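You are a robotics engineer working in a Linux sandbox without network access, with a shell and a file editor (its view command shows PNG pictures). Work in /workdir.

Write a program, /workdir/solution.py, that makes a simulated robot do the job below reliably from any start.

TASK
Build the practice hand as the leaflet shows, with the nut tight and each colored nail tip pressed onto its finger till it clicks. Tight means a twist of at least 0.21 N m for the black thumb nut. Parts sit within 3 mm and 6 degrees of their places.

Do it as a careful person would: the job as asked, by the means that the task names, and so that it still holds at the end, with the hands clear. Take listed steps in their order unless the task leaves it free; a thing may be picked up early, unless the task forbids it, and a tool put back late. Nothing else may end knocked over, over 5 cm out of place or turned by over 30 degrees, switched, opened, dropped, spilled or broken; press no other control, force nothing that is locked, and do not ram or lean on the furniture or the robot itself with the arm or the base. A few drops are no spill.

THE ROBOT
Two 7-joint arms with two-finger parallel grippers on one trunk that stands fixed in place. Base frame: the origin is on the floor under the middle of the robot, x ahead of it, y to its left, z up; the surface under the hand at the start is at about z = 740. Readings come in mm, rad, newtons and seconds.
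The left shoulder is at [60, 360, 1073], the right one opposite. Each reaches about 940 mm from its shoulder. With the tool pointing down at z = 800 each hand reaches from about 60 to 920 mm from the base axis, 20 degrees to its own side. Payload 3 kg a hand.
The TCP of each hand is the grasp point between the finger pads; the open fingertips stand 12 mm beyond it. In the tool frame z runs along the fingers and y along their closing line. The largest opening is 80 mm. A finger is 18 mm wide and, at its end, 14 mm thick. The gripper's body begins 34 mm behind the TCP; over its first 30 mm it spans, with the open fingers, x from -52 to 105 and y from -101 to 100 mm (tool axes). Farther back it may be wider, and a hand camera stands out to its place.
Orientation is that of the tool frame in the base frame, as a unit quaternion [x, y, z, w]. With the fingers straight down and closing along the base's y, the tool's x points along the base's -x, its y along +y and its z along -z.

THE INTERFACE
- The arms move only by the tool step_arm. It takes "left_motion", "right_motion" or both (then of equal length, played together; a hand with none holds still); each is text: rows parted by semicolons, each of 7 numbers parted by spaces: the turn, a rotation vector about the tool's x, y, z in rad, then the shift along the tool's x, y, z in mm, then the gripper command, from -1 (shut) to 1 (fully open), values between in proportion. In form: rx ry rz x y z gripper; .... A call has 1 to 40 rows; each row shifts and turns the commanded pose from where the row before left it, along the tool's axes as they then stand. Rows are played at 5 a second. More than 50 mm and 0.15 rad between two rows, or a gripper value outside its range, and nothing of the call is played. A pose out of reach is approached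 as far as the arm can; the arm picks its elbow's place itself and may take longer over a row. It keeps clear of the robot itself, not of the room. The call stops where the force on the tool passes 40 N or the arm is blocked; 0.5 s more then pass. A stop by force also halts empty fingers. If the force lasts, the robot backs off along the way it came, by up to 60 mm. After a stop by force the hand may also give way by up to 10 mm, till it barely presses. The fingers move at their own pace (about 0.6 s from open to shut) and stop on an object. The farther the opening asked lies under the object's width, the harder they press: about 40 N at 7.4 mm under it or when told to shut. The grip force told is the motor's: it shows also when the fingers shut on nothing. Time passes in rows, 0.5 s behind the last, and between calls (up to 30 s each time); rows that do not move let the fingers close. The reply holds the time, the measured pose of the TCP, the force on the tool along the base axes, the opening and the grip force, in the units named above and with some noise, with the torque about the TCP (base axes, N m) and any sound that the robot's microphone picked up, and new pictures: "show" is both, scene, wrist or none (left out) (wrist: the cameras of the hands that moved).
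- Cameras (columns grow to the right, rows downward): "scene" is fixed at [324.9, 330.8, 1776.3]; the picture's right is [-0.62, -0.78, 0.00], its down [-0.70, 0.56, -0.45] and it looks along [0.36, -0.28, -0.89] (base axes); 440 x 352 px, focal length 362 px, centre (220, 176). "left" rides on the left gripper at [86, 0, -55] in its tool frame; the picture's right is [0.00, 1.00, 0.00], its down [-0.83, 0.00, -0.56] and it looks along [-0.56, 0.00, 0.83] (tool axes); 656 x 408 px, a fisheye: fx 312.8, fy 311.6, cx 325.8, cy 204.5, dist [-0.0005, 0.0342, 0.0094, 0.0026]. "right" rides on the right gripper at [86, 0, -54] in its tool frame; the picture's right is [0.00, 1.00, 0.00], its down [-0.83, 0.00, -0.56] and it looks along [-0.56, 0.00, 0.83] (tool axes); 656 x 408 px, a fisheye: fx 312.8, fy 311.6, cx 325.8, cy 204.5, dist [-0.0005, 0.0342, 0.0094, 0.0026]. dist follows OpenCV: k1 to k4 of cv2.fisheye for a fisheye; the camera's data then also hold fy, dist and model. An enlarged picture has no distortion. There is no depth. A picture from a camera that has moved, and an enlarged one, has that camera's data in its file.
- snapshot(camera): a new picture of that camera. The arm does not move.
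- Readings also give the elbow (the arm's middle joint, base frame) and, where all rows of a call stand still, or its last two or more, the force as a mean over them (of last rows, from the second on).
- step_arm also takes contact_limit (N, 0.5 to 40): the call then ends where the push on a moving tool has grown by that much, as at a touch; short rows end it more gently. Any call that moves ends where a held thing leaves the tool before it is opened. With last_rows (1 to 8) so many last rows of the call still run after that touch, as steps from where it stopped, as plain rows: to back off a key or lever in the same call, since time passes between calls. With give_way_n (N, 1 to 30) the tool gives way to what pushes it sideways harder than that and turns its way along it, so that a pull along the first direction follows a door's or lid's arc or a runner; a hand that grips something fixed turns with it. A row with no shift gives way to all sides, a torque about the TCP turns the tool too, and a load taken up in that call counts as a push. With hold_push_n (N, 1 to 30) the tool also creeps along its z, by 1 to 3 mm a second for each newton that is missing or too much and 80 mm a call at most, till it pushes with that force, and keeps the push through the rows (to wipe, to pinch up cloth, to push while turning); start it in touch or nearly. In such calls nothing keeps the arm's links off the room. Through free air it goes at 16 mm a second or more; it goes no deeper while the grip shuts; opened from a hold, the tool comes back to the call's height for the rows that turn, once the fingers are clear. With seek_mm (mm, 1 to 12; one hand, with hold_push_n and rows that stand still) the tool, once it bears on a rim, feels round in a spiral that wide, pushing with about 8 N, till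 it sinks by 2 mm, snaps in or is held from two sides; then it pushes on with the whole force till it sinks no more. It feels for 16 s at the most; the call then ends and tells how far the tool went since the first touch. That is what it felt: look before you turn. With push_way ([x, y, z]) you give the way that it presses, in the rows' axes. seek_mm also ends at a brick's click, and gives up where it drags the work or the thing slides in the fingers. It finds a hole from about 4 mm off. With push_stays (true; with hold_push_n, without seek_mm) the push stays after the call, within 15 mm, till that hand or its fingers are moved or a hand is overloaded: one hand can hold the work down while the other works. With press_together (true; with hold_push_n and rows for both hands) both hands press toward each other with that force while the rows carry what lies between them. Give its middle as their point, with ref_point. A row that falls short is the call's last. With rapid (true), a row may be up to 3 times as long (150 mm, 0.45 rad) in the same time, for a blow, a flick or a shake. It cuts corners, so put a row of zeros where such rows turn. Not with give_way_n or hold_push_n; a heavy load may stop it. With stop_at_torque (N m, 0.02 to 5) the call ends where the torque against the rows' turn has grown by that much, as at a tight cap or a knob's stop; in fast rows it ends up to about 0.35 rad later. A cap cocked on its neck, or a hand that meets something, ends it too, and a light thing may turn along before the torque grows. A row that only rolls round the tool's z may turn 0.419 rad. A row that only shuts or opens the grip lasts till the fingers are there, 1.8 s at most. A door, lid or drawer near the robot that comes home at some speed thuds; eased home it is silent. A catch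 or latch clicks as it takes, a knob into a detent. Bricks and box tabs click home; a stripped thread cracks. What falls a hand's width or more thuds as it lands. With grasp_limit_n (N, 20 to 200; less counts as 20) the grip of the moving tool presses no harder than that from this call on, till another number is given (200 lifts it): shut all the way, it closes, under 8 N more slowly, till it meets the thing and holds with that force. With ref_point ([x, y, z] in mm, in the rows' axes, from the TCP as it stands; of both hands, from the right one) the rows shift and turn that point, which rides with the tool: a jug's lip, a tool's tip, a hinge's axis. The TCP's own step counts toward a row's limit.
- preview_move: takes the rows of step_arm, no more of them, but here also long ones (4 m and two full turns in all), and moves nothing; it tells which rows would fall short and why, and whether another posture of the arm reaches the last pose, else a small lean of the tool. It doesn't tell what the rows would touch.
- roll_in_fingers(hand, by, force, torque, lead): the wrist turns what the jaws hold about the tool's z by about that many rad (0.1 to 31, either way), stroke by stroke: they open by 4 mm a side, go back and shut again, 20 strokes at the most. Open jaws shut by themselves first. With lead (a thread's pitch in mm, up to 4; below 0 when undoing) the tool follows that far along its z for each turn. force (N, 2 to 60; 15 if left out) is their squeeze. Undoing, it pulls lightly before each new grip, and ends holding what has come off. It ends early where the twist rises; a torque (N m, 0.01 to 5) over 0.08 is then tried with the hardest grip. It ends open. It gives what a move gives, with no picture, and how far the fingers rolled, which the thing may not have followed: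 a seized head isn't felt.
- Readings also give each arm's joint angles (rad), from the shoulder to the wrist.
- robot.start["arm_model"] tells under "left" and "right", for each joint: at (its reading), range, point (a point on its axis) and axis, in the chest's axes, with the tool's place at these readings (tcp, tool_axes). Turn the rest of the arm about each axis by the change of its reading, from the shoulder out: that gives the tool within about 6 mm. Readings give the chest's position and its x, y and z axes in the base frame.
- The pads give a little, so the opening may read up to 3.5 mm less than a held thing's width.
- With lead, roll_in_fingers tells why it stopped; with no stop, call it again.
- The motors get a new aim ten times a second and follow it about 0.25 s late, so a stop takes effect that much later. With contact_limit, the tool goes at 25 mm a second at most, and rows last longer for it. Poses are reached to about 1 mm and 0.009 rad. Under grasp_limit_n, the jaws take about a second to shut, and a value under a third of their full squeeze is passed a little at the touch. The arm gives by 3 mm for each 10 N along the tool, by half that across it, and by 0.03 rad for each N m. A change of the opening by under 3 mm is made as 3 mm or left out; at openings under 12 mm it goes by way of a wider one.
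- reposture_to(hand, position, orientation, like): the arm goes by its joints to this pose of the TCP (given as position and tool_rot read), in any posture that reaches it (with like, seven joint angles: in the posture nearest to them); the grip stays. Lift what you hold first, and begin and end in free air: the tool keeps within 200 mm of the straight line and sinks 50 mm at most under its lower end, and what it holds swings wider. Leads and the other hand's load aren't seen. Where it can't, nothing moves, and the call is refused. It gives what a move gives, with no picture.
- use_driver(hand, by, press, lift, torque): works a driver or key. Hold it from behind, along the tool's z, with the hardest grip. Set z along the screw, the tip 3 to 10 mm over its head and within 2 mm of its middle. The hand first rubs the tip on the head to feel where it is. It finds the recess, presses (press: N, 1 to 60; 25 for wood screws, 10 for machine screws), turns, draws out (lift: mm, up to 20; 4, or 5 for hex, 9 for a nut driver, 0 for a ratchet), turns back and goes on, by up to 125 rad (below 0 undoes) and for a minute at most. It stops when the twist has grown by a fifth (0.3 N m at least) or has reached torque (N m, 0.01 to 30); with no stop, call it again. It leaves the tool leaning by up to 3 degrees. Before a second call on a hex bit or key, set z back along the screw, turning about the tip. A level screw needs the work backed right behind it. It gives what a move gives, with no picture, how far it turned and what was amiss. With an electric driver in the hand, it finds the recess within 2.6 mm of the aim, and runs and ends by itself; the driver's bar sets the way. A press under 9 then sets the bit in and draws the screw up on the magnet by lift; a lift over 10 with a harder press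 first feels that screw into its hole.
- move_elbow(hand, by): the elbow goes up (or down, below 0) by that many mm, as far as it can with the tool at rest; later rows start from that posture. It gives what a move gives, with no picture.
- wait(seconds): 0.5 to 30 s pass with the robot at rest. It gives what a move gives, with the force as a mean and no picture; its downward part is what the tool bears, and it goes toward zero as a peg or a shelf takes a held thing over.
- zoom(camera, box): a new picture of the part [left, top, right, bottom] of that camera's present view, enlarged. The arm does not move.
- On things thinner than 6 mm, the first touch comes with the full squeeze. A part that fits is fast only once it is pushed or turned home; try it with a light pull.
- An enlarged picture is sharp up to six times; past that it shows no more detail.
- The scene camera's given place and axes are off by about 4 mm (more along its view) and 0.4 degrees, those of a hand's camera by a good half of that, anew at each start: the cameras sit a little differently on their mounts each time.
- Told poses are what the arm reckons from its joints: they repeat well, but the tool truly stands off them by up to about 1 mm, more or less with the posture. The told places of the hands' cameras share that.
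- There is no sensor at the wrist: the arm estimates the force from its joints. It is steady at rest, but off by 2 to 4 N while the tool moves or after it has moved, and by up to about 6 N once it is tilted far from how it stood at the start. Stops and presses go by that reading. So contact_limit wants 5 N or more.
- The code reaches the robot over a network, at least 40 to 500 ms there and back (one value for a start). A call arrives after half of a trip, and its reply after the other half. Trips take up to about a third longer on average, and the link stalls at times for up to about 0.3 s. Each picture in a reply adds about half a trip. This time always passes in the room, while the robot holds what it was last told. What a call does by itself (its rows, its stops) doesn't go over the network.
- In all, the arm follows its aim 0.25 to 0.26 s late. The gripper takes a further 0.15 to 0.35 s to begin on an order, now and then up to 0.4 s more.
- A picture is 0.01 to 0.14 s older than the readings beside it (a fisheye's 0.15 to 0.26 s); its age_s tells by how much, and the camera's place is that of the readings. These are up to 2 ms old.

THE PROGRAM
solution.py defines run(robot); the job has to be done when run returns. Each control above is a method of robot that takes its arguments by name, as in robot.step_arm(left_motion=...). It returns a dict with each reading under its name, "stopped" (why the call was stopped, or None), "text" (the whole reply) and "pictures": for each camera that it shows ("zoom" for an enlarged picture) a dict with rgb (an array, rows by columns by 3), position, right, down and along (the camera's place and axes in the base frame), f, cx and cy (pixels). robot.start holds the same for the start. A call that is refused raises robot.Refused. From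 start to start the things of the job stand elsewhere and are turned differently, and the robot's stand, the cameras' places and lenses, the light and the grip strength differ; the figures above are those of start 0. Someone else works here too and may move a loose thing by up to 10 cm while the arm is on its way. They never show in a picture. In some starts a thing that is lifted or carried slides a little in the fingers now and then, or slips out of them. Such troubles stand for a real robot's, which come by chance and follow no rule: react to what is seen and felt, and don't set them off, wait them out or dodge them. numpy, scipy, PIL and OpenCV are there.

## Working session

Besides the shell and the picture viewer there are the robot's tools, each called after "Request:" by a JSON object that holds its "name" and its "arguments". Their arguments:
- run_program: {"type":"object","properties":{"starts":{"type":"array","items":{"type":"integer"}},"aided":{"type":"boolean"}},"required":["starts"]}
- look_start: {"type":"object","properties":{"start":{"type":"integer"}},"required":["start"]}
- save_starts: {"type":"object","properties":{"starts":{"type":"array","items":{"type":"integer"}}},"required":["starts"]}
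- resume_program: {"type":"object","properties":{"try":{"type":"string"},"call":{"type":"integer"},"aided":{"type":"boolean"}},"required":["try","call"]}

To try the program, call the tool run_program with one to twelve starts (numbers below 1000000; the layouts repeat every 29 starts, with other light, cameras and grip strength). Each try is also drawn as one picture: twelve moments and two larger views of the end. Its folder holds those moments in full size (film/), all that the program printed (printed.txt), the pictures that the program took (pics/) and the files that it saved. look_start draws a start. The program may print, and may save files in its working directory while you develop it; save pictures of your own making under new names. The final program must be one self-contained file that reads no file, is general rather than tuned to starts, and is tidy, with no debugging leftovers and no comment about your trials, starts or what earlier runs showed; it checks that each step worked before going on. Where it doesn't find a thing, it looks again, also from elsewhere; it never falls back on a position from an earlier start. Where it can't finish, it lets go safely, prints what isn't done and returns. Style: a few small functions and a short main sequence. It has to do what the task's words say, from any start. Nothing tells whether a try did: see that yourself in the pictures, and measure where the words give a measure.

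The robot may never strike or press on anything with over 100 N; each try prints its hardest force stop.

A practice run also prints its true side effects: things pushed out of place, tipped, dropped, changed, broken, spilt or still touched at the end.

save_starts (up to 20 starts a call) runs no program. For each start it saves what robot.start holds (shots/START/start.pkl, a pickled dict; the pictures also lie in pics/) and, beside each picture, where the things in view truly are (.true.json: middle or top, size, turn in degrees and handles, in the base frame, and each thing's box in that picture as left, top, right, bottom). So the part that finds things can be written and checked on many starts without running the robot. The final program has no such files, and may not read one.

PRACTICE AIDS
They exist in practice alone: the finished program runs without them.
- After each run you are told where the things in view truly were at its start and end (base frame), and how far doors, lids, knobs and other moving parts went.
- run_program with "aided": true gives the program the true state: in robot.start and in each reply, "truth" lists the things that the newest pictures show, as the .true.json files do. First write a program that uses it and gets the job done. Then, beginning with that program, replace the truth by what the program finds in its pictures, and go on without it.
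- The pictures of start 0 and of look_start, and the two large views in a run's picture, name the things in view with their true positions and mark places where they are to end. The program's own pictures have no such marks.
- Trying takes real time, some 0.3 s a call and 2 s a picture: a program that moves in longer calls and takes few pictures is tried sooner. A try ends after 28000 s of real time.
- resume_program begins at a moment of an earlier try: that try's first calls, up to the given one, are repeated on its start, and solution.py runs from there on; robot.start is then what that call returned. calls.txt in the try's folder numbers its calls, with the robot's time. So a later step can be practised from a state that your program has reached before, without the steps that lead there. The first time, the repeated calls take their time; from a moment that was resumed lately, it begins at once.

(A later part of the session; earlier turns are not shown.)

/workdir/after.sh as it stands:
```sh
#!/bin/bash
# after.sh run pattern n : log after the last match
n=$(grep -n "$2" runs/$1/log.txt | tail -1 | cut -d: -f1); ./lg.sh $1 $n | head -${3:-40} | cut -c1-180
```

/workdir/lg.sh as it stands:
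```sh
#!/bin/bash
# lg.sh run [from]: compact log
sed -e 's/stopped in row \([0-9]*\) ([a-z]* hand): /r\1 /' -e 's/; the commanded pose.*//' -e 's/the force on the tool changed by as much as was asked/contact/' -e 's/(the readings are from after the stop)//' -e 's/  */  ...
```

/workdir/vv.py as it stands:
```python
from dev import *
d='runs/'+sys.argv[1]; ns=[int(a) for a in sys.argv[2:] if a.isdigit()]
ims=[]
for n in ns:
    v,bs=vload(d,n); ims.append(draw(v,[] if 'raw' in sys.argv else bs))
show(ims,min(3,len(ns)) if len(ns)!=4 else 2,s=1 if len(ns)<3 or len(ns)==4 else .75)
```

```bash
cd /workdir; cat runs/031_start40/printed.txt | head -30;  ./after.sh 031_start40 "===== build_in teal" 400 | grep -v best | head -120
```

```text
little: it has been moved; looking for it again
palm: it slipped out of the jaws; looking for it again
ring: it slipped out of the jaws; looking for it again
cover: it slipped out of the jaws; looking for it again
cover: it has been moved; looking for it again
nut: it slipped out of the jaws; looking for it again
red: it slipped out of the jaws; looking for it again
teal: it slipped out of the jaws; looking for it again
teal: it slipped out of the jaws; looking for it again
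teal: it slipped out of the jaws; looking for it again
teal: it has been moved; looking for it again
FAILED teal Failed('there is no way to take it') @ run:1559 > insist:1423 > build_in:1394 > pick:1272
orange: it slipped out of the jaws; looking for it again
[542] ===== build_in teal
[547] fit v167 teal moved [ 1.45 -0.34 -1.31 -0. 0. -0.13] at [742.52 155. 756.8 -0. 0. -4.7 ] sup 0.86
[549] left cl9 t 1455.8 [739.6, 155.5, 769.6] F [-0.5, -1.5, 1.4] w 30.0 STOP None {}
[550] fit v168 teal moved [-1.34 0.17 1.48 -0. 0. 0.04] at [741.2 155.28 758.27 -0. 0. -4.66] sup 1.00
[550] TRUTH teal mine-true [-0.25 -0.19 0.1 ] yaw 0.3 tilt 0 true [735.0, 156.0, 762.0] -95.0 [758.0, 765.0]
[550] correct [-1.39 0.02 1.17]
[551] left cl7 t 1457.4 [737.9, 155.4, 770.7] F [-0.6, -1.2, 1.7] w 30.0 STOP None {}
[554] INJECT teal far 1 [609.04 -2.41 804.6 -0.48 -0.36 -56.87]
[555] LOST teal it slipped out of the jaws
[561] socket 1.31
[563] fit v170 teal moved [-0.43 0.88 0.23 -0.12 -1.45 3.56] at [609.52 -14.89 773.98 5.6 -9.69 -55.93] sup 0.55
[563] gap 3.5 [-0.12 -1.45 3.56]
[563] EXAMINE teal [612.25 -13.73 768.56 6.74 -8.28 -59.37] sup 0.67 0.55 []
[563] TRUTH teal mine-true [-158.66 -54.25 27.91] yaw -113.5 tilt 180 true [767.0, 46.0, 744.0] -36.0 [740.0, 747.0]
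[566] fit v171 teal moved [ 1.68 -0.68 0.1 0. 0. 3.88] at [612.51 -15.52 768.66 6.42 -8.45 -55.5 ] sup 0.83
[568] left cl9 t 1493.1 [607.3, -12.1, 785.6] F [0.4, -0.2, 1.3] w 29.6 STOP None {}
[569] fit v172 teal moved [-0.43 -0.14 0.41 -0. -0. -1.31] at [612.08 -15.26 769. 6.53 -8.39 -56.81] sup 0.80
[569] TRUTH teal mine-true [-159.07 -55.93 28.31] yaw -111.0 tilt 180 true [767.0, 46.0, 744.0] -36.0 [740.0, 747.0]
[572] left {} t 1497.4 [607.8, -7.1, 811.7] F [-0.3, -1.3, 1.2] w 0.0 STOP r3 the held thing left the tool
[572] LOST teal it slipped out of the jaws
[578] socket 1.10
[580] fit v174 teal moved [ 2.63 -1.56 1.21 1.05 0.17 -1.68] at [601.85 -6.69 776.89 0.43 1.22 121.9 ] sup 0.56
[580] gap 2.2 [ 1.05 0.17 -1.68]
[580] EXAMINE teal [607.82 -6.19 766.67 0.01 -0.01 123.59] sup 0.67 0.56 []
[580] TRUTH teal mine-true [-155.6 -57.58 26.49] yaw 69.6 tilt 180 true [767.0, 46.0, 744.0] -36.0 [740.0, 747.0]
[582] fit v175 teal moved [-0.11 2.43 0.02 -0. 0. 0.1 ] at [605.85 -7.62 766.69 0.01 -0.01 123.69] sup 0.83
[584] right cl9 t 1522.1 [608.0, -10.6, 780.7] F [-0.2, 0.7, 1.9] w 30.0 STOP None {}
[585] fit v176 teal moved [ 3.3 -0.37 1.36 -0. 0. -0.89] at [604.33 -4.68 768.05 0.01 -0.01 122.8 ] sup 0.63
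[585] TRUTH teal mine-true [-159.16 -56.12 27.87] yaw 68.8 tilt 180 true [767.0, 46.0, 744.0] -36.0 [740.0, 747.0]
[585] correct [-2.04 3.4 1.85]
[586] right cl7 t 1523.8 [605.9, -7.4, 782.7] F [1.1, -0.6, -0.9] w 30.0 STOP None {}
[589] right {} t 1528.7 [606.3, -6.2, 800.8] F [0.5, -0.8, -0.1] w 0.0 STOP r8 the held thing left the tool
[589] LOST teal it slipped out of the jaws
[594] socket 1.04
[596] fit v178 teal moved [ 0.9 -3.84 -1.07 1.31 -3.58 -3.04] at [601.24 -8.44 777.1 25.52 2.79 142.21] sup 0.77
[596] gap -1.5 [ 1.31 -3.58 -3.04]
[596] EXAMINE teal [604.57 -9.52 771.78 20.85 1.95 145.87] sup 0.75 0.77 ['thumb']
[596] TRUTH teal mine-true [-156.2 -59.2 29.84] yaw 93.0 tilt 180 true [767.0, 46.0, 744.0] -36.0 [740.0, 747.0]
[601] socket 1.08
[607] socket 1.13
[609] fit v181 teal moved [ 4.4 -1.57 2.14 0.8 -0.74 -3.29] at [599.5 -6.05 779.94 1.3 0.46 121.57] sup 0.59
[609] gap 1.2 [ 0.8 -0.74 -3.29]
[609] EXAMINE teal [607.88 -6.04 766.68 0.04 0.01 124.86] sup 0.65 0.59 []
[609] TRUTH teal mine-true [-155.42 -57.35 26.5 ] yaw 70.9 tilt 180 true [767.0, 46.0, 744.0] -36.0 [740.0, 747.0]
[611] fit v182 teal moved [-0. 0. 0. 0. 0. -0.] at [607.88 -6.04 766.68 0.04 0.01 124.86] sup 0.00
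[611] LOST teal it has been moved
[616] socket 1.07
[618] fit v184 teal moved [-2.27 0.5 1.76 -0.79 0.18 -2.43] at [610.3 -15.51 775.09 -0.7 0.47 -42.08] sup 0.75
[618] gap 1.6 [-0.79 0.18 -2.43]
[618] EXAMINE teal [615.81 -14.49 766.67 -0. 0.02 -39.65] sup 0.75 0.75 ['thumb']
[618] TRUTH teal mine-true [-156.18 -56.36 26.5 ] yaw -93.7 tilt 180 true [767.0, 46.0, 744.0] -36.0 [740.0, 747.0]
[624] socket 0.27
[626] fit v186 teal moved [ 0.76 -0.78 -0.01 0.79 0.04 0.06] at [763.46 41.59 748.57 -81.92 159.91 -1.13] sup 0.94
[626] gap -2.0 [0.79 0.04 0.06]
[626] EXAMINE teal [763.78 41.98 747.84 -82.14 160.16 -0. ] sup 0.93 0.94 []
[626] TRUTH teal mine-true [0.56 1.24 0.02] yaw 171.4 tilt 180 true [767.0, 46.0, 744.0] -36.0 [740.0, 747.0]
[626] DRAG teal left pitch 0 side 1 yaw 0 way [ -0. -40. 0.] top [767.55 47.24 747.84]
[628] left cl6 t 1595.4 [761.4, 46.7, 759.6] F [-0.7, -1.1, 6.3] w 0.0 STOP None {}
[628] touch [ 0.85 -0.54 -0.54]
[629] dragged [ 1.95 -40.14 -0.44] [-0.7, 2.7, 9.2]
[635] socket 0.35
[637] fit v188 teal moved [ 0.38 -0.44 0.33 1.13 0.35 0.11] at [762.73 0.36 749.07 -81.65 160.18 -1.82] sup 1.00
[637] gap -0.1 [1.13 0.35 0.11]
[637] EXAMINE teal [763.44 0.3 747.84 -81.9 160.29 -0. ] sup 0.95 1.00 []
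[637] TRUTH teal mine-true [0.23 0.55 0.02] yaw -173.7 tilt 180 true [767.0, 5.0, 744.0] -36.0 [740.0, 747.0]
[637] DRAG teal right pitch 0 side 1 yaw -15 way [ -0. -40. 0.] top [767.22 5.55 747.84]
[640] right cl6 t 1622.8 [761.5, 7.8, 759.1] F [1.1, 0.5, 4.6] w 0.0 STOP None {}
[640] touch [ 1.04 0.44 -1.04]
[641] dragged [ 0.14 -38.66 -0.94] [0.6, 3.9, 7.6]
[647] socket 0.37
[649] fit v190 teal moved [-0.79 0.27 -0.8 1.06 0.37 0.33] at [761.76 -39.17 749.41 -81.47 160.32 -1.75] sup 0.99
[649] gap -1.2 [1.06 0.37 0.33]
[649] EXAMINE teal [761.93 -39.68 747.84 -82.01 160.23 -0. ] sup 0.99 0.99 []
[649] TRUTH teal mine-true [-0.28 -0.43 0.02] yaw 178.9 tilt 180 true [766.0, -34.0, 744.0] -36.0 [740.0, 747.0]
[649] DRAG teal right pitch 0 side 1 yaw -15 way [ 0. 40. 0.] top [765.71 -34.43 747.84]
[651] right cl6 t 1643.6 [759.3, -32.7, 759.3] F [0.2, 0.1, 1.1] w 0.0 STOP r10 contact
[651] touch [ 0.35 -0.08 -0.84]
[652] dragged [ 1.65 40.02 -0.84] [1.8, -3.3, 2.4]
[659] socket 0.35
[661] fit v192 teal moved [ 0.34 -0.5 0.19 1.09 0.4 0.1 ] at [763.65 1.26 749.14 -81.45 160.35 -1.81] sup 1.00
[661] gap -0.2 [1.09 0.4 0.1 ]
[661] EXAMINE teal [764.26 1.24 747.84 -81.65 160.41 -0. ] sup 0.96 1.00 []
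[661] TRUTH teal mine-true [0.07 0.48 0.02] yaw -178.7 tilt 180 true [768.0, 6.0, 744.0] -36.0 [740.0, 747.0]
[661] DRAG teal right pitch -6 side -1 yaw -15 way [ -0. -40. 0.] top [768.07 6.48 747.84]
[664] right cl6 t 1678.0 [774.0, 5.6, 760.1] F [3.1, 0.1, 4.1] w 0.0 STOP None {}
[664] touch [ 0.45 0.58 -0.7 ]
[665] dragged [ 0.85 -37.82 -0.6 ] [1.0, 4.3, 7.2]
[671] socket 0.37
[673] fit v194 teal moved [-0.7 1.06 0.23 1.06 0.4 0.3 ] at [761.51 -39.69 749.14 -81.34 160.42 -1.76] sup 1.00
[673] gap -1.4 [1.06 0.4 0.3 ]
[673] EXAMINE teal [ 762.79 -40.32 747.84 81.82 -160.33 0. ] sup 0.99 1.00 []
[673] TRUTH teal mine-true [-0.41 -0.08 0.02] yaw 85.7 tilt 180 true [767.0, -35.0, 744.0] -36.0 [740.0, 747.0]
[673] DRAG teal right pitch 0 side -1 yaw -15 way [-10.35 38.64 0. ] top [766.58 -35.07 747.84]
[675] right cl6 t 1699.5 [773.7, -36.9, 759.3] F [1.5, 0.0, 4.8] w 0.0 STOP None {}
[675] touch [ 0.35 -0.02 -0.84]
[676] dragged [-9.05 38.18 -0.84] [2.1, -2.5, 7.3]
[683] socket 0.36
[685] fit v196 teal moved [ 0.36 -0.32 -0.33 1.14 0.35 0.08] at [751.76 -2.52 749.41 -81.77 160.11 -1.84] sup 0.99
[685] gap -0.2 [1.14 0.35 0.08]
[685] EXAMINE teal [752.39 -2.54 747.84 -81.98 160.25 -0. ] sup 0.95 0.99 []
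[685] TRUTH teal mine-true [0.18 0.71 0.02] yaw 172.7 tilt 180 true [756.0, 2.0, 744.0] -36.0 [740.0, 747.0]
[685] DRAG teal right pitch 0 side -1 yaw -15 way [ 10.35 -38.64 0. ] top [756.17 2.71 747.84]
[688] right cl6 t 1733.8 [762.7, 0.5, 759.5] F [1.8, 0.0, 0.4] w 0.0 STOP r11 contact
[688] touch [-0.23 -0.4 -0.64]
[689] dragged [ 9.87 -39. -0.94] [0.1, 2.4, 2.9]
[695] socket 0.36
[697] fit v198 teal moved [-0.78 0.58 -0.11 1.02 0.43 0.3 ] at [760.85 -41.19 749.11 -81.36 160.46 -1.73] sup 0.99
[697] gap -1.3 [1.02 0.43 0.3 ]
[697] EXAMINE teal [ 761.48 -41.74 747.84 81.82 -160.33 0. ] sup 0.96 0.99 []
[697] TRUTH teal mine-true [-0.72 -0.5 0.02] yaw 109.6 tilt 180 true [766.0, -36.0, 744.0] -36.0 [740.0, 747.0]
[697] DRAG teal right pitch 0 side -1 yaw -15 way [-10.35 38.64 0. ] top [765.27 -36.49 747.84]
[699] right cl6 t 1754.6 [772.4, -38.4, 759.4] F [1.2, 1.2, 0.9] w 0.0 STOP r11 contact
[699] touch [ 0.37 -0.1 -0.74]
[700] dragged [-8.53 38.3 -1.04] [0.9, -3.4, 1.6]
[707] socket 0.34
[709] fit v200 teal moved [ 0.38 -0.29 -0.27 1.07 0.34 0.13] at [752.12 -1.97 749.35 -81.27 160.4 -1.74] sup 0.99
[709] gap -0.2 [1.07 0.34 0.13]
[709] EXAMINE teal [752.79 -1.97 747.84 -81.53 160.47 -0. ] sup 0.96 0.99 []
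[709] TRUTH teal mine-true [-0.39 0.26 0.02] yaw 166.8 tilt 180 true [757.0, 3.0, 744.0] -36.0 [740.0, 747.0]
[709] DRAG teal right pitch 0 side -1 yaw -15 way [ 10.35 -38.64 0. ] top [756.6 3.26 747.84]
```

```bash
cd /workdir; ./after.sh 031_start35 "===== build_in purple" 400 | grep -v best | head -60; ./lg.sh 031_start35 | sed -n '/\[271\]/,/\[320\]/p' | grep -v best | cut -c1-200
```

```text
[610] ===== build_in purple
[617] ELBOW left [-7.9, 507.0, 1357.0] [0.764, -0.668, -0.799, 2.461, -0.489, 1.225, 0.262]
[618] now [-6.2, 365.9, 1393.0] [-0.038, -0.457, -0.103, 2.489, -0.047, 1.105, -0.112] [459.7, 420.6, 1088.6] None
[625] socket 0.36
[627] fit v155 purple moved [-0.74 1.29 -1.06 0.27 -0.93 0.03] at [ 731.13 226.03 756.61 -179.54 7.4 1.43] sup 0.97
[627] gap 4.5 [ 0.27 -0.93 0.03]
[627] EXAMINE purple [736.7 224.04 747.87 179.85 -7.36 -0. ] sup 0.97 0.97 []
[627] TRUTH purple mine-true [ 3.25 -2.43 -5.96] yaw 135.7 tilt 180 true [727.0, 227.0, 750.0] 85.0 [746.0, 753.0]
[627] DRAG purple left pitch 0 side 1 yaw 0 way [40. -0. 0.] top [730.25 224.56 747.87]
[629] left cl6 t 1695.0 [723.3, 224.6, 770.4] F [-0.1, 0.8, 0.1] w 0.0 STOP r4 contact
[629] touch [ 0.05 0.04 10.23]
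[630] dragged [40.15 0.34 10.03] [-7.0, 0.6, 4.2]
[636] socket 0.39
[638] fit v157 purple moved [-0.95 1.15 -0.4 0.2 -1.07 0.02] at [ 747.59 226.46 755.88 -179.78 1.32 1.68] sup 0.97
[638] gap 4.7 [ 0.2 -1.07 0.02]
[638] EXAMINE purple [751.84 224.67 747.87 180. -1.3 -0. ] sup 0.96 0.97 []
[638] TRUTH purple mine-true [ 2.37 -1.24 -5.96] yaw 112.4 tilt 180 true [743.0, 226.0, 750.0] 89.0 [746.0, 753.0]
[638] DRAG purple left pitch 0 side 1 yaw 0 way [-40. 0. 0.] top [745.37 224.75 747.87]
[640] left cl6 t 1717.2 [738.8, 224.7, 770.6] F [-0.7, 1.6, 0.1] w 0.0 STOP r5 contact
[640] touch [ 0.43 -0.05 10.43]
[641] dragged [-40.67 0.15 8.23] [0.3, 0.6, -1.0]
[647] socket 0.33
[649] fit v159 purple moved [-1.15 1.25 -1.33 0.16 -0.86 -0.03] at [ 738.72 225.81 756.65 -179.74 5.04 1.35] sup 0.98
[649] gap 4.4 [ 0.16 -0.86 -0.03]
[649] EXAMINE purple [745.23 224.16 747.87 179.93 -5.1 -0. ] sup 0.97 0.98 []
[649] TRUTH purple mine-true [ 3.77 -1.47 -5.96] yaw 128.9 tilt 180 true [735.0, 226.0, 750.0] 87.0 [746.0, 753.0]
[649] HAND purple left
[651] fit v160 purple moved [-0.22 -1.33 -0.39 0. 0. -0.36] at [745.09 225.5 748.26 179.94 -4.53 -0. ] sup 0.58
[653] left cl9 t 1741.7 [739.1, 225.9, 770.4] F [-0.9, 0.3, 0.2] w 22.4 STOP r6 contact
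[653] LOST purple something is in the way of the jaws
[658] socket 0.39
[660] fit v162 purple moved [-0.72 1.54 -1.23 -0.04 -0.97 -0.08] at [739.75 225.94 756.36 179.91 -4.97 -1.53] sup 0.98
[660] gap 3.4 [-0.04 -0.97 -0.08]
[660] EXAMINE purple [744.59 224.62 747.87 179.93 -5.1 -0. ] sup 0.97 0.98 []
[660] TRUTH purple mine-true [ 3.13 -1.01 -5.96] yaw 111.7 tilt 180 true [735.0, 226.0, 750.0] 87.0 [746.0, 753.0]
[660] DRAG purple left pitch 0 side 1 yaw 0 way [38.64 10.35 0. ] top [738.13 224.98 747.87]
[662] left cl6 t 1757.8 [731.7, 225.7, 770.1] F [-0.4, 2.0, 0.4] w 0.0 STOP r6 contact
[662] touch [0.57 0.72 9.93]
[663] dragged [39.07 10.22 10.13] [-5.5, -0.3, 4.4]
[669] socket 0.39
[671] fit v164 purple moved [-1. 1.26 -1.26 -0.18 -1.02 0.01] at [770.51 232.72 756.57 179.74 4.18 -1.59] sup 0.97
[671] gap 3.9 [-0.18 -1.02 0.01]
[671] EXAMINE purple [775.28 231.01 747.87 179.95 4.21 -0. ] sup 0.96 0.97 []
[671] TRUTH purple mine-true [ 2.81 -1.29 -5.96] yaw 141.7 tilt 180 true [766.0, 232.0, 750.0] 92.0 [746.0, 753.0]
[671] DRAG purple left pitch 0 side 1 yaw 0 way [-40. 0. 0.] top [768.81 230.7 747.87]
[673] left cl6 t 1779.4 [761.5, 231.0, 770.3] F [-0.4, 0.9, 0.2] w 0.0 STOP r4 contact
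[673] touch [-0.31 0.3 10.13]
[674] dragged [-40.41 0.1 7.83] [0.3, 1.5, -0.4]
[680] socket 0.32
[682] fit v166 purple moved [-1.48 1.57 -2.08 0.02 -0.8 -0.01] at [ 763.28 232.35 757.07 -179.97 -1.09 1.25] sup 0.97
[682] gap 3.1 [ 0.02 -0.8 -0.01]
[682] EXAMINE purple [769.88 231.22 747.87 180. 1.07 -0. ] sup 0.97 0.97 []
[682] TRUTH purple mine-true [ 3.41 -0.86 -5.96] yaw 160.0 tilt 180 true [760.0, 232.0, 750.0] 90.0 [746.0, 753.0]
[682] HAND purple left
[684] fit v167 purple moved [-0.48 -1.08 -0.21 0. 0. -0.24] at [769.39 232.29 748.08 179.99 1.44 -0. ] sup 0.59
[686] left cl9 t 1804.1 [763.1, 231.7, 770.5] F [-0.9, -0.2, -0.1] w 22.4 STOP r6 contact
[686] LOST purple something is in the way of the jaws
[691] socket 0.38
[693] fit v169 purple moved [-0.52 1.04 -1.07 0.16 -0.9 0.02] at [ 764.34 232.23 756.24 -179.84 -1.07 1.41] sup 0.98
[693] gap 4.6 [ 0.16 -0.9 0.02]
[271] fit v73 nut moved [ 0.44 0.98 0.12 -0.11 0.05 0.16] at [729.91 140.94 757.16 177.54 -28.98 0.04] sup 0.87
[271] gap -1.6 [-0.11 0.05 0.16]
[271] EXAMINE nut [730.94 142.03 755.87 177.69 -28.75 -0. ] sup 0.87 0.87 []
[271] TRUTH nut mine-true [-0.06 1.03 -0.13] yaw -41.1 tilt 180 true [731.0, 141.0, 748.0] 163.0 [740.0, 756.0]
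[271] DRAG nut left pitch 0 side 1 yaw 0 way [34.64 20. 0. ] top [730.94 142.03 755.87]
[273] left cl6 t 681.8 [724.5, 142.2, 768.1] F [-0.8, 1.3, -0.4] w 0.0 STOP r10 contact
[273] touch [ 0.56 0.17 -0.07]
[274] dragged [35.06 18.77 0.23] [-2.8, -0.7, 3.4]
[282] fit v75 nut moved [ 0.38 -0.97 -0.57 -0.62 0.74 -0.2 ] at [ 760.94 155.14 756.94 -33.11 -176.3 -1.16] sup 0.85
[282] gap -1.2 [-0.62 0.74 -0.2 ]
[282] EXAMINE nut [ 761.92 155.69 755.87 -33.53 -176.85 -0. ] sup 0.80 0.85 []
[282] TRUTH nut mine-true [-0.08 0.69 -0.13] yaw -65.5 tilt 180 true [762.0, 155.0, 748.0] 165.0 [740.0, 756.0]
[282] HAND nut left
[284] fit v76 nut moved [ 0.41 -0.57 -0.26 -0. 0. -0.31] at [ 761.33 155.31 756.13 -33.04 -176.94 -0. ] sup 0.89
[286] left cl9 t 711.1 [761.7, 154.9, 758.3] F [-3.7, 0.8, 5.9] w 38.8 STOP None {}
[286] LOST nut something is in the way of the jaws
[293] fit v78 nut moved [ 0.98 0.81 -0.08 -0.07 -0.71 0.19] at [ 761.08 154.78 757.01 -164.02 73.58 1.06] sup 0.85
[293] gap -2.0 [-0.07 -0.71 0.19]
[293] EXAMINE nut [ 761.64 155.62 755.87 -164.36 73.4 0. ] sup 0.82 0.85 []
[293] TRUTH nut mine-true [-0.36 0.62 -0.13] yaw 147.7 tilt 180 true [762.0, 155.0, 748.0] 165.0 [740.0, 756.0]
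[293] HAND nut left
[295] fit v79 nut moved [ 0.18 0.32 -0.36 0. -0. -0.06] at [ 761.51 155.27 756.23 -164.4 73.31 0. ] sup 0.90
[297] left cl9 t 736.0 [761.6, 155.7, 758.5] F [-3.4, 1.8, 6.2] w 38.4 STOP None {}
[297] LOST nut something is in the way of the jaws
[304] fit v81 nut moved [ 0.83 0.66 -0.04 -0.74 -0.58 0.08] at [ 760.98 155.55 756.84 -108.26 143.78 1.47] sup 0.83
[304] gap -0.4 [-0.74 -0.58 0.08]
[304] EXAMINE nut [ 762.38 155.79 755.87 -108.36 143.73 0. ] sup 0.81 0.83 []
[304] TRUTH nut mine-true [ 0.38 0.79 -0.13] yaw 179.2 tilt 180 true [762.0, 155.0, 748.0] 165.0 [740.0, 756.0]
[304] DRAG nut left pitch 0 side 1 yaw 0 way [40. -0. 0.] top [762.38 155.79 755.87]
[306] left cl6 t 757.9 [756.6, 155.1, 768.5] F [-0.2, 2.4, 5.0] w 0.0 STOP None {}
[306] touch [ 1.22 -0.69 0.33]
[307] dragged [41.22 -1.59 0.23] [-6.2, 0.2, 9.2]
[315] fit v83 nut moved [ 0.64 -1.75 0.19 -0.51 0.74 0.17] at [ 800.78 154.51 757.05 -24.21 -177.69 -0.94] sup 0.84
[315] gap -2.4 [-0.51 0.74 0.17]
[315] EXAMINE nut [ 802.61 155.5 755.87 -24.03 -178.39 -0. ] sup 0.81 0.84 []
[315] TRUTH nut mine-true [ 1.61 1.5 -0.13] yaw -52.3 tilt 180 true [801.0, 154.0, 748.0] 165.0 [740.0, 756.0]
[315] HAND nut left
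[317] fit v84 nut moved [ 1.58 -1.19 0.24 0. 0. -0.21] at [ 800.77 154.77 755.63 -23.71 -178.43 -0. ] sup 0.90
[319] left cl9 t 789.0 [801.0, 154.7, 754.4] F [-0.5, 1.1, 1.2] w 45.9 STOP None {}
[320] fit v85 nut moved [-0.35 -0.13 -0.75 0. 0. 0.22] at [ 801.07 154.55 756.38 -24.05 -178.39 -0. ] sup 0.91
```

```bash
cd /workdir; for s in 35 38; do echo == $s; grep -n "STOP" runs/031_start$s/log.txt | grep -v "STOP None\|changed by as much\|held thing\|roll_in" | cut -c1-330; done; ls runs/031_start35 | grep -v "^v"
```

```text
== 35
799:[707]     step_arm left {} t 1845.9 [765.7, 236.4, 770.5] F [-1.4, 0.2, 0.1] w 9.9 STOP stopped in row 12 (left hand): the force on the tool passed its limit at 40 N (the readings are from after the stop); the commanded pose is now the measured one {}
912:[795]     step_arm left {} t 2024.0 [857.3, 259.0, 771.2] F [-0.6, 1.5, -0.4] w 3.7 STOP stopped in row 16 (left hand): the force on the tool passed its limit at 40 N (the readings are from after the stop); the commanded pose is now the measured one {}
== 38
449:[359]     step_arm left {} t 907.4 [566.2, 62.4, 768.7] F [-0.1, 1.0, 0.8] w 0.0 STOP stopped in row 1 (left hand): the force on the tool passed its limit at 40 N (the readings are from after the stop); the commanded pose is now the measured one {}
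684:[564]     step_arm left {} t 1638.1 [481.1, -116.4, 759.9] F [0.6, 1.2, 0.5] w 0.0 STOP stopped in row 1 (left hand): the force on the tool passed its limit at 40 N (the readings are from after the stop); the commanded pose is now the measured one {}
calls.txt
film
film.png
log.txt
pics
printed.txt
solution.py
state_cal.pkl
state_cover.pkl
state_index.pkl
state_little.pkl
state_middle.pkl
state_nut.pkl
state_orange.pkl
state_palm.pkl
state_pink.pkl
state_red.pkl
state_ring.pkl
state_teal.pkl
state_thumb.pkl
texts.txt
```

```bash
cd /workdir; ./after.sh 031_start35 "===== build_in orange" 400 | grep -v best | head -90 | cut -c1-170; python3 vv.py 031_start35 155 160 164 167 raw
```

```text
[506] ===== build_in orange
[511] fit v130 orange moved [-0.21 -0.45 0.09 -0. 0. -0.09] at [753.62 328.96 758.27 -0. 0. -5.38] sup 1.00
[513] left cl9 t 1408.8 [751.2, 329.0, 770.9] F [-0.6, 1.7, 0.9] w 29.9 STOP None {}
[514] fit v131 orange moved [-0.12 0.2 0.43 -0. 0. -0. ] at [753.52 329.17 758.7 -0. 0. -5.38] sup 0.98
[514] TRUTH orange mine-true [-0.92 -0.22 0.52] yaw 0.6 tilt 0 true [748.0, 330.0, 762.0] -96.0 [758.0, 765.0]
[517] left {} t 1421.7 [574.9, -38.3, 817.4] F [-1.9, 2.2, -1.0] w 0.0 STOP r39 the held thing left the tool
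[517] LOST orange it slipped out of the jaws
[518] ELBOW left [-7.0, 521.9, 1349.0] [0.824, -0.71, -0.841, 2.456, -0.534, 1.251, 0.307]
[519] now [-6.1, 365.1, 1392.9] [-0.047, -0.457, -0.096, 2.485, -0.044, 1.114, -0.106] [459.2, 420.7, 1090.0] None
[524] socket 0.48
[526] fit v133 orange moved [-0.23 1.15 0.43 2.19 0.21 -0.5 ] at [533.12 -54.83 748.98 -27.87 177.67 -3.44] sup 1.00
[526] gap -1.4 [ 2.19 0.21 -0.5 ]
[526] EXAMINE orange [ 533.85 -55.54 747.93 27.12 -177.94 -0. ] sup 0.98 1.00 []
[526] TRUTH orange mine-true [ 0.03 -0.61 0.1 ] yaw -161.3 tilt 180 true [540.0, -53.0, 744.0] -72.0 [740.0, 747.0]
[526] DRAG orange left pitch 0 side 1 yaw 0 way [-40. 0. 0.] top [540.03 -53.6 747.93]
[529] left cl6 t 1452.6 [533.4, -54.0, 759.8] F [-0.1, 0.9, -0.8] w 0.0 STOP r10 contact
[529] touch [ 0.37 -0.4 -0.43]
[530] dragged [-38.63 -0.8 -0.63] [1.6, 2.7, 3.2]
[537] socket 0.42
[539] fit v135 orange moved [ 0. 1.12 0.13 1.71 0.3 -0.49] at [ 493.09 -55.31 748.66 28.28 -177.71 2.72] sup 0.99
[539] gap -1.8 [ 1.71 0.3 -0.49]
[539] EXAMINE orange [ 493.92 -56.06 747.93 27.52 -177.88 -0. ] sup 1.00 0.99 []
[539] TRUTH orange mine-true [ 0.09 -1.1 0.1 ] yaw -157.0 tilt 180 true [500.0, -53.0, 744.0] -72.0 [740.0, 747.0]
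[539] HAND orange left
[542] fit v136 orange moved [ 0.05 0.8 -0.69 -0. 0. -0.51] at [ 493.63 -55.31 748.62 28.31 -177.76 -0. ] sup 1.00
[544] left cl9 t 1488.9 [499.8, -54.1, 754.9] F [-0.7, 1.1, 0.4] w 29.9 STOP None {}
[545] fit v137 orange moved [-0.03 -0.31 0.15 -0. 0. -0. ] at [ 493.75 -55.6 748.46 28.31 -177.76 -0. ] sup 0.98
[545] TRUTH orange mine-true [-0.1 -0.59 0.64] yaw -129.0 tilt 180 true [500.0, -53.0, 744.0] -72.0 [740.0, 747.0]
[549] measure orange slid [ 0.26 -0.01 -0.14 -0.05 0.65 0.11] sup 0.97
[549] TRUTH orange mine-true [-0.07 0.39 -0.39] yaw 9.0 tilt 88 true [481.0, -3.0, 875.0] 80.0 [867.0, 883.0]
[549] meet [480.5 7.8 874.5 -90.4 0.25 -0.25] [480.88 -9.61 874.62 68.75 -69.14 69.23] [-1.012, 1.71, 1.239, 2.41, 0.382, 0.182, -0.731]
[550] near [-1.47 0.46 20.08 0.1 0.17 -0.11] [0.609, 0.543, -0.3, 2.347, 1.948, 1.606, -2.831] -247.9, 1303.1]
right joints allow a turn about the tool's z of: [4.887, -0.873]
chest position: [0.2, 0.0, 1072.8]
chest axes: [[1.0, 0.0001, -0.0001], [-0.0001, 1.0, 0.0001], [0.0001, -0.0001, 1.0]]
[551] right cl7 t 1506.8 [480.7, -10.4, 875.1] F [2.7, -0.8, -1.9] w 44.9 STOP None {}
[551] there [ 0.47 0.17 0.8 -0.02 -0.18 0.11]
[553] shut 25.8 [0.2, -0.8, -1.3] [1.6, 5.5, -1.7]
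[556] ASIDE orange [462.41 -14.47 742.59 0. 0. 180. ] roll 0 drop 2.4
[557] ELBOW left [-7.8, 501.8, 1359.0] [-2.396, 0.656, 2.365, 2.456, -0.471, 1.232, 0.26]
[558] now [-5.0, 364.0, 1393.0] [-0.049, -0.454, -0.089, 2.477, -0.047, 1.126, -0.101] [459.4, 419.3, 1091.2] None
[560] right cl6 t 1530.8 [468.6, -14.2, 752.5] F [-0.3, -0.1, 0.4] w 25.8 STOP r9 contact
[560] down -1.5244233294346259 gap 0.9
[563] ELBOW right [-8.0, -524.1, 1347.0] [0.824, -0.719, -0.84, 2.457, -0.541, 1.258, 0.312]
[564] now [-9.8, -382.0, 1391.1] [0.072, -0.471, -0.202, 2.489, -0.105, 1.114, -0.061] [458.3, -421.2, 1090.3] None
[569] socket 1.02
[571] fit v142 orange moved [ 0.88 -0.38 1.51 -0.09 -1.24 0.2 ] at [460.2 -14.45 741.15 1.95 -0.15 179.5 ] sup 1.00
[571] gap -1.7 [-0.09 -1.24 0.2 ]
[571] EXAMINE orange [460.73 -15.07 740.28 0. 0. 179.3 ] sup 1.00 1.00 []
[571] TRUTH orange mine-true [ 0.21 -1.14 0.1 ] yaw 0.3 tilt 0 true [467.0, -14.0, 744.0] 89.0 [740.0, 747.0]
[574] fit v143 orange moved [-1.54 -0.69 0.42 0. 0. 0.48] at [462.28 -14.39 740.69 0. 0. 179.78] sup 1.00
[576] left cl9 t 1570.3 [464.9, -14.1, 754.1] F [-1.3, 0.7, 1.3] w 29.9 STOP None {}
[577] fit v144 orange moved [ 0.12 -0.35 -0.2 -0. 0. -0.04] at [462.16 -14.04 740.49 -0. 0. 179.74] sup 1.00
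[577] TRUTH orange mine-true [ 1.64 -0.07 0.32] yaw 0.7 tilt 0 true [467.0, -14.0, 744.0] 89.0 [740.0, 747.0]
[580] left {} t 1576.3 [469.0, -44.3, 793.5] F [-0.2, 2.2, -0.9] w 0.0 STOP r5 the held thing left the tool
[580] LOST orange it slipped out of the jaws
[586] socket 0.92
[588] fit v146 orange moved [ 0.39 -0.43 0.9 0.32 -0.35 0.12] at [449.13 -51.06 740.79 0.58 0.3 150.76] sup 0.99
[588] gap -1.8 [ 0.32 -0.35 0.12]
[588] EXAMINE orange [449.08 -51.75 740.28 0. -0. 150.64] sup 0.99 0.99 []
[588] TRUTH orange mine-true [-0.28 -0.92 0.1 ] yaw -0.4 tilt 0 true [455.0, -54.0, 744.0] 61.0 [740.0, 747.0]
[591] fit v147 orange moved [-0.76 -0.96 0.36 0. 0. 0.5 ] at [450.21 -51.28 740.64 -0. 0. 151.14] sup 0.98
[593] left cl9 t 1612.3 [452.8, -52.8, 754.6] F [-0.7, 1.5, 0.3] w 29.9 STOP None {}
[594] fit v148 orange moved [ 0.02 -0.24 -0.3 -0. 0. -0.03] at [450.31 -51.06 740.33 -0. 0. 151.11] sup 0.99
[594] TRUTH orange mine-true [ 0.97 -0.19 0.16] yaw 0.1 tilt 0 true [455.0, -54.0, 744.0] 61.0 [740.0, 747.0]
[594] correct [ 0.13 0.29 -0.77]
[595] left cl7 t 1614.5 [452.8, -52.8, 753.9] F [-0.4, 1.2, -0.3] w 29.9 STOP None {}
[599] fit v149 stand moved [-0.73 0.31 -0.43 0. 0. -0.02] at [691.14 10.51 761.84 -0.03 -0.09 0.26] sup 1.00
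[599] fit v149 little moved [-1.15 -0.24 -0.08 0. -0. 0.05] at [644.47 -21.19 767.41 -0.39 -0.92 27.18] sup 1.00
[600] fit v150 little moved [ 0.04 -0.01 -0.01 0.01 -0. -0.03] at [644.52 -21.18 767.4 -0.38 -0.92 27.15] sup 0.99
[600] measure orange slid [ 0.47 0.05 0.48 0.03 -1.62 -0.24] sup 0.99
[600] TRUTH orange mine-true [ 0.11 0.31 -0.09] yaw 0.8 tilt 2 true [596.0, -47.0, 809.0] -64.0 [805.0, 813.0]
[602] left cl9 t 1631.8 [595.9, -45.7, 800.5] F [-0.5, 2.3, 0.2] w 13.9 STOP None {}
[603] circled [-0.7 0.14 2.86 -0.03 -0.08 0.05] [0.1, 1.4, -1.1]
[604] left cl7 t 1640.9 [596.1, -45.8, 792.9] F [0.1, 1.8, 2.1] w 13.9 STOP None {}
[604] lower orange 1.4 left [-0.09 -0.03 0.66 -0.03 -0.08 0.05] held [ 3.66 0.04 -12.99 0.03 -1.62 -0.24]
[605] left {'hold_push_n': 13} t 1643.8 [596.9, -46.9, 792.2] F [-0.7, 5.4, 16.0] w 13.9 STOP None {}
[606] left {'hold_push_n': 18} t 1646.7 [597.3, -46.9, 790.9] F [0.5, 3.3, 16.1] w 14.3 STOP None {'heard': 'snap'}
[610] fit v151 stand moved [-0.13 -0.26 0.38 0. 0.01 -0.13] at [691.02 10.25 762.22 -0.02 -0.08 0.12] sup 0.96
[610] fit v151 orange moved [ 0.15 -0.49 0.27 0.13 1.48 -0.82] at [599.39 -44.65 779.87 -0.59 0.58 26.19] sup 1.00
[610] orange OFF [ 0.15 -0.49 0.27 0.13 1.48 -0.82] sup 1.00
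[610] TRUTH orange mine-true [-1.4 -0.46 1.77] yaw 0.2 tilt 0 true [595.0, -47.0, 782.0] -64.0 [779.0, 786.0]
[610] STATE orange
[610] ===== build_in purple
[617] ELBOW left [-7.9, 507.0, 1357.0] [0.764, -0.668, -0.799, 2.461, -0.489, 1.225, 0.262]
[618] now [-6.2, 365.9, 1393.0] [-0.038, -0.457, -0.103, 2.489, -0.047, 1.105, -0.112] [459.7, 420.6, 1088.6] None
[625] socket 0.36
[627] fit v155 purple moved [-0.74 1.29 -1.06 0.27 -0.93 0.03] at [ 731.13 226.03 756.61 -179.54 7.4 1.43] sup 0.97
[627] gap 4.5 [ 0.27 -0.93 0.03]
[627] EXAMINE purple [736.7 224.04 747.87 179.85 -7.36 -0. ] sup 0.97 0.97 []
```

View /workdir/v/m.png

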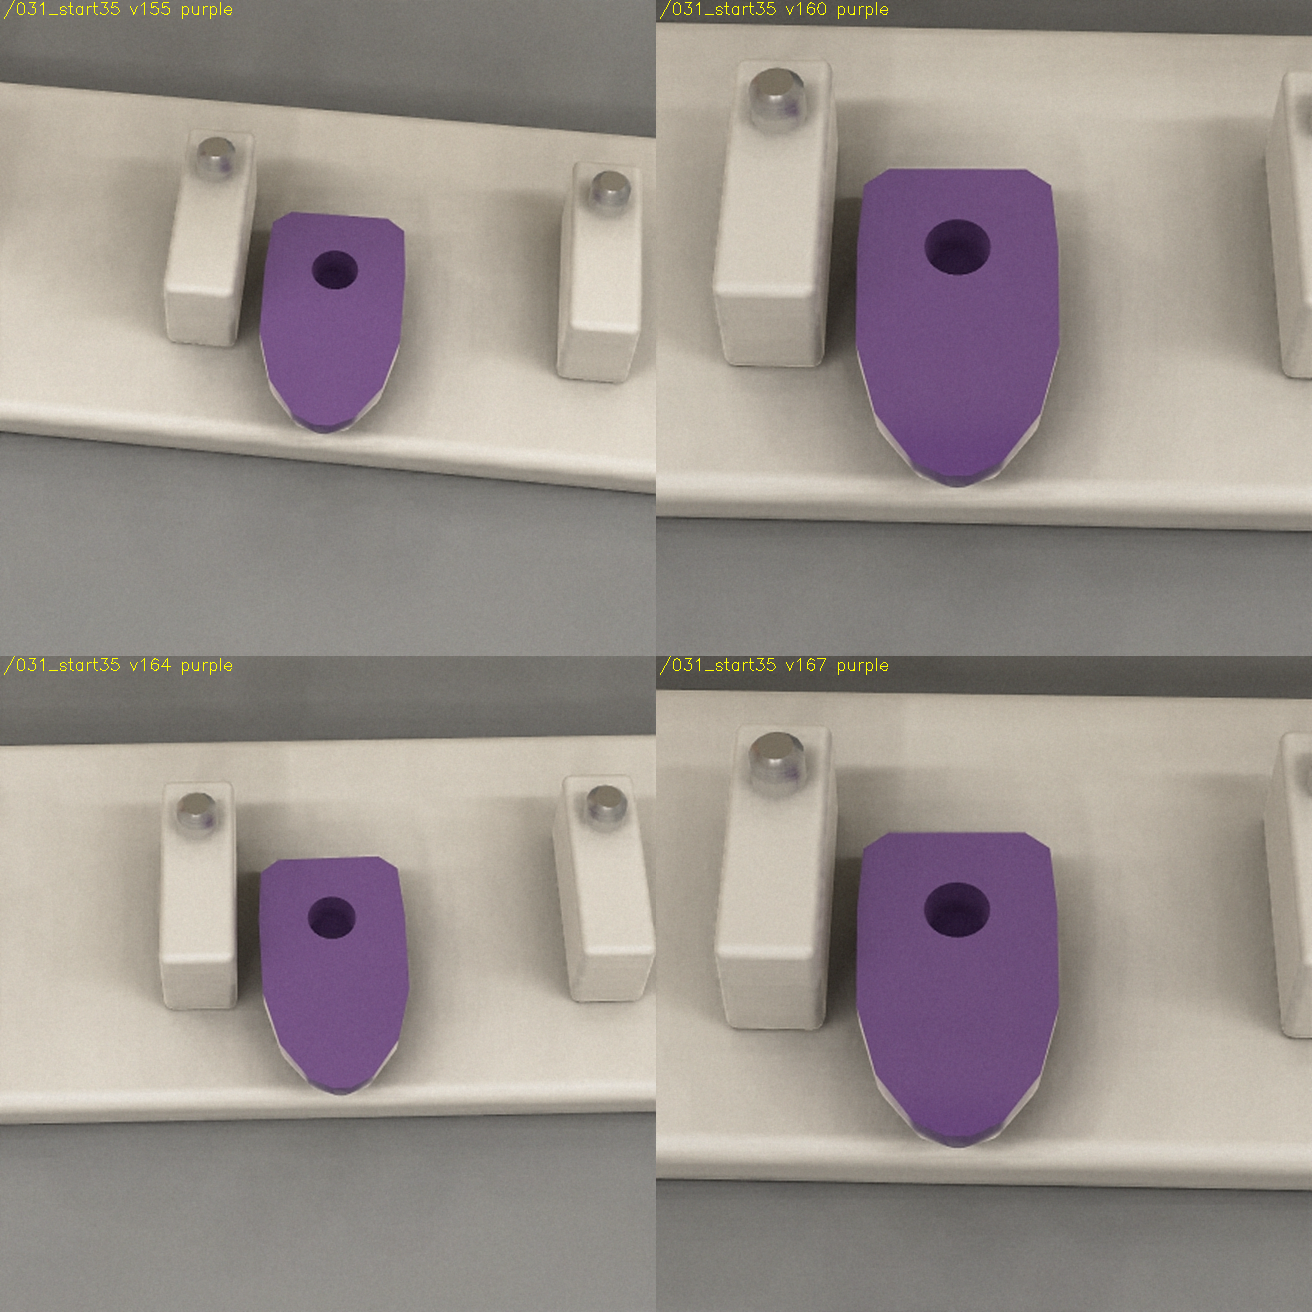

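```bash
cd /workdir; ./after.sh 031_start35 "===== build_in teal" 75 | grep -v best | head -30 | cut -c1-170; ./after.sh 031_start35 "===== build_in red" 75 | grep -v best | head -12 | cut -c1-170; ls runs/031_start35/pics | head -400 | tr '\n' ' ' | cut -c1-3000
```

```text
[468] ===== build_in teal
[473] fit v120 teal moved [-0.29 -0.74 0.13 0. 0. -0.19] at [743.53 240.28 758.24 -0. 0. -6.43] sup 0.99
[475] left cl9 t 1334.6 [740.2, 240.5, 771.6] F [-0.8, 1.4, -0.1] w 29.2 STOP None {}
[476] fit v121 teal moved [-0.22 -0.05 0.14 0. 0. 0.13] at [743.3 240.26 758.38 0. 0. -6.3 ] sup 0.98
[476] TRUTH teal mine-true [-1.13 -0.03 0.21] yaw 0.7 tilt 0 true [738.0, 241.0, 762.0] -97.0 [758.0, 765.0]
[479] INJECT teal far 87 [661.93 186.85 784.59 -0.12 -0.12 -30.85]
[480] LOST teal it slipped out of the jaws
[485] socket 1.01
[487] fit v123 teal moved [-0.05 -0.69 0.18 -0.37 0.56 -0.18] at [661.17 180.97 739.95 -0.21 0.65 -31.75] sup 0.99
[487] gap -1.8 [-0.37 0.56 -0.18]
[487] EXAMINE teal [661.36 181.67 740.17 0. -0. -31.57] sup 0.97 0.99 []
[487] TRUTH teal mine-true [-0.16 1.06 -0. ] yaw 0.4 tilt 0 true [656.0, 184.0, 744.0] -122.0 [740.0, 747.0]
[489] fit v124 teal moved [ 0.05 -0.7 0.31 0. 0. -0.62] at [661.03 181.05 740.48 0. 0. -32.19] sup 0.99
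[491] left cl9 t 1363.4 [658.9, 182.5, 754.7] F [-0.5, 1.9, 0.7] w 29.9 STOP None {}
[492] fit v125 teal moved [-0.18 -0.08 0.23 -0. 0. 0.21] at [660.84 181.08 740.71 0. 0. -31.98] sup 0.99
[492] TRUTH teal mine-true [-0.65 0.5 0.53] yaw 0.0 tilt 0 true [656.0, 184.0, 744.0] -122.0 [740.0, 747.0]
[496] fit v126 stand moved [-0.01 0.16 0.15 0. -0. -0.19] at [691.42 10.51 762.33 -0.04 -0.09 0. ] sup 0.91
[496] fit v126 thumb moved [ 1. -0.38 0.01 0. 0. 1.35] at [685.34 53.85 766.83 -0.48 -0.33 -56.64] sup 0.97
[497] fit v127 thumb moved [-0.1 0.02 -0.01 0. -0. 0.13] at [685.3 53.95 766.81 -0.48 -0.33 -56.51] sup 0.98
[497] measure teal slid [ 0.78 -0.11 0.6 0.05 -1. 0.21] sup 0.99
[497] TRUTH teal mine-true [0.41 1.07 0.03] yaw 0.2 tilt 2 true [655.0, 100.0, 809.0] -148.0 [805.0, 813.0]
[499] left cl9 t 1375.3 [656.7, 97.1, 798.9] F [-1.3, 1.6, -0.2] w 13.9 STOP None {}
[500] circled [ 0.44 0.72 1.54 0.05 -0.51 -0.41] [0.4, 0.7, -0.2]
[501] left cl7 t 1384.5 [657.1, 97.2, 793.0] F [0.4, 1.7, 2.9] w 13.9 STOP None {}
[501] lower teal 1.4 left [ 0.29 0.11 0.73 -0. -0.66 -0.41] held [ 3.33 -0.09 -13.35 0.05 -1. 0.21]
[502] left {'hold_push_n': 13} t 1387.4 [658.7, 96.6, 791.8] F [-3.2, 2.4, 14.1] w 13.9 STOP None {'heard': 'snap'}
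[506] fit v128 stand moved [ 0.46 -0.31 -0.05 0.01 -0. 0.27] at [691.88 10.2 762.28 -0.03 -0.1 0.28] sup 0.95
[506] fit v128 teal moved [ 0.14 1.06 0.78 0.11 1.39 -1.32] at [659.49 94.62 779.62 0.31 0.88 -57.57] sup 0.95
[506] teal OFF [ 0.14 1.06 0.78 0.11 1.39 -1.32] sup 0.95
[506] TRUTH teal mine-true [0.06 1.04 1.55] yaw -0.6 tilt 0 true [656.0, 99.0, 782.0] -147.0 [779.0, 786.0]
[369] ===== build_in red
[374] fit v97 red moved [ 0.2 0.59 -0.06 -0. 0. 0.19] at [758.35 374.27 758.24 -0. 0. -5.54] sup 1.00
[376] left cl9 t 1109.2 [755.2, 374.6, 770.0] F [-1.1, 2.0, 0.8] w 29.9 STOP None {}
[377] fit v98 red moved [-0.34 -0.26 -0.06 -0. 0. 0.03] at [757.99 374.05 758.17 -0. 0. -5.51] sup 0.99
[377] TRUTH red mine-true [-1.45 -0.33 -0. ] yaw 0.5 tilt 0 true [753.0, 375.0, 762.0] -96.0 [758.0, 765.0]
[380] INJECT red far 27 [559.54 60.06 800.56 0.23 0.12 -20.51]
[381] LOST red it slipped out of the jaws
[386] socket 0.33
[388] fit v100 red moved [-0.29 -1.14 -0.19 1.93 0.06 0.14] at [ 464.75 -0.19 749. -40.39 -174.88 2.93] sup 0.96
[388] gap -2.5 [1.93 0.06 0.14]
[388] EXAMINE red [ 465.08 0.17 747.7 -40.28 -175.43 0. ] sup 0.93 0.96 []
[388] TRUTH red mine-true [ 0.9 0.34 -0.12] yaw 178.0 tilt 180 true [470.0, -3.0, 744.0] -116.0 [740.0, 747.0]
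000_left.json 000_left.png 000_right.json 000_right.png 000_scene.json 000_scene.png 003_left.json 003_left.png 004_right.json 004_right.png 008_zoom.json 008_zoom.png 011_zoom.json 011_zoom.png 015_zoom.json 015_zoom.png 018_zoom.json 018_zoom.png 021_left.json 021_left.png 022_zoom.json 022_zoom.png 024_zoom.json 024_zoom.png 028_zoom.json 028_zoom.png 040_left.json 040_left.png 042_zoom.json 042_zoom.png 043_zoom.json 043_zoom.png 046_left.json 046_left.png 047_zoom.json 047_zoom.png 049_zoom.json 049_zoom.png 053_zoom.json 053_zoom.png 064_left.json 064_left.png 065_zoom.json 065_zoom.png 068_zoom.json 068_zoom.png 071_zoom.json 071_zoom.png 080_left.json 080_left.png 082_left.json 082_left.png 083_zoom.json 083_zoom.png 085_zoom.json 085_zoom.png 088_zoom.json 088_zoom.png 092_zoom.json 092_zoom.png 097_zoom.json 097_zoom.png 106_zoom.json 106_zoom.png 110_zoom.json 110_zoom.png 114_right.json 114_right.png 115_zoom.json 115_zoom.png 119_zoom.json 119_zoom.png 122_zoom.json 122_zoom.png 126_right.json 126_right.png 128_right.json 128_right.png 129_zoom.json 129_zoom.png 132_zoom.json 132_zoom.png 135_zoom.json 135_zoom.png 139_zoom.json 139_zoom.png 143_zoom.json 143_zoom.png 149_zoom.json 149_zoom.png 153_zoom.json 153_zoom.png 156_left.json 156_left.png 157_zoom.json 157_zoom.png 160_zoom.json 160_zoom.png 164_zoom.json 164_zoom.png 169_zoom.json 169_zoom.png 175_zoom.json 175_zoom.png 179_zoom.json 179_zoom.png 181_right.json 181_right.png 182_zoom.json 182_zoom.png 185_zoom.json 185_zoom.png 188_zoom.json 188_zoom.png 194_zoom.json 194_zoom.png 199_zoom.json 199_zoom.png 204_zoom.json 204_zoom.png 206_right.json 206_right.png 207_zoom.json 207_zoom.png 211_zoom.json 211_zoom.png 214_zoom.json 214_zoom.png 219_zoom.json 219_zoom.png 225_zoom.json 225_zoom.png 229_zoom.json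 229_zoom.png 232_right.json 232_right.png 233_zoom.json 233_zoom.png 235_zoom.json 235_zoom.png 239_zoom.json 239_zoom.png 243_zoom.json 243_zoom.png 249_zoom.json 249_zoom.png 253_zoom.json 253_zoom.png 256_left.json 256_left.png 257_zoom.json 257_zoom.png 260_zoom.json 260_zoom.png 263_zoom.json 263_zoom.png 269_left.json 269_left.png 271_left.json 271_left.png 272_zoom.json 272_zoom.png 275_zoom.json 275_zoom.png 277_zoom.json 277_zoom.png 280_zoom.json 280_zoom.png 284_zoom.json 284_zoom.png 292_zoom.json 292_zoom.png 296_zoom.json 296_zoom.png 298_left.json 298_left.png 299_zoom.json 299_zoom.png 302_zoom.json 302_zoom.png 305_zoom.json 305_zoom.png 311_left.json 311_left.png 313_left.json 313_left.png 314_zoom.json 314_zoom.png 317_zoom.json 317_zoom.png 323_left.json 323_left.png 325_left.json 325_left.png 326_zoom.json 326_zoom.png 328_zoom.json 328_zoom.png 330_zoom.json 330_zoom.png 335_left.json 335_left.png 337_left.json 337_left.png 338_zoom.json 338_zoom.png 340_zoom.json 340_zoom.png 342_zoom.json 342_zoom.png 346_left.json 346_left.png 348_left.json 348_left.png 349_zoom.json 349_zoom.png 352_zoom.json 352_zoom.png 358_left.json 358_left.png 360_left.jso
```

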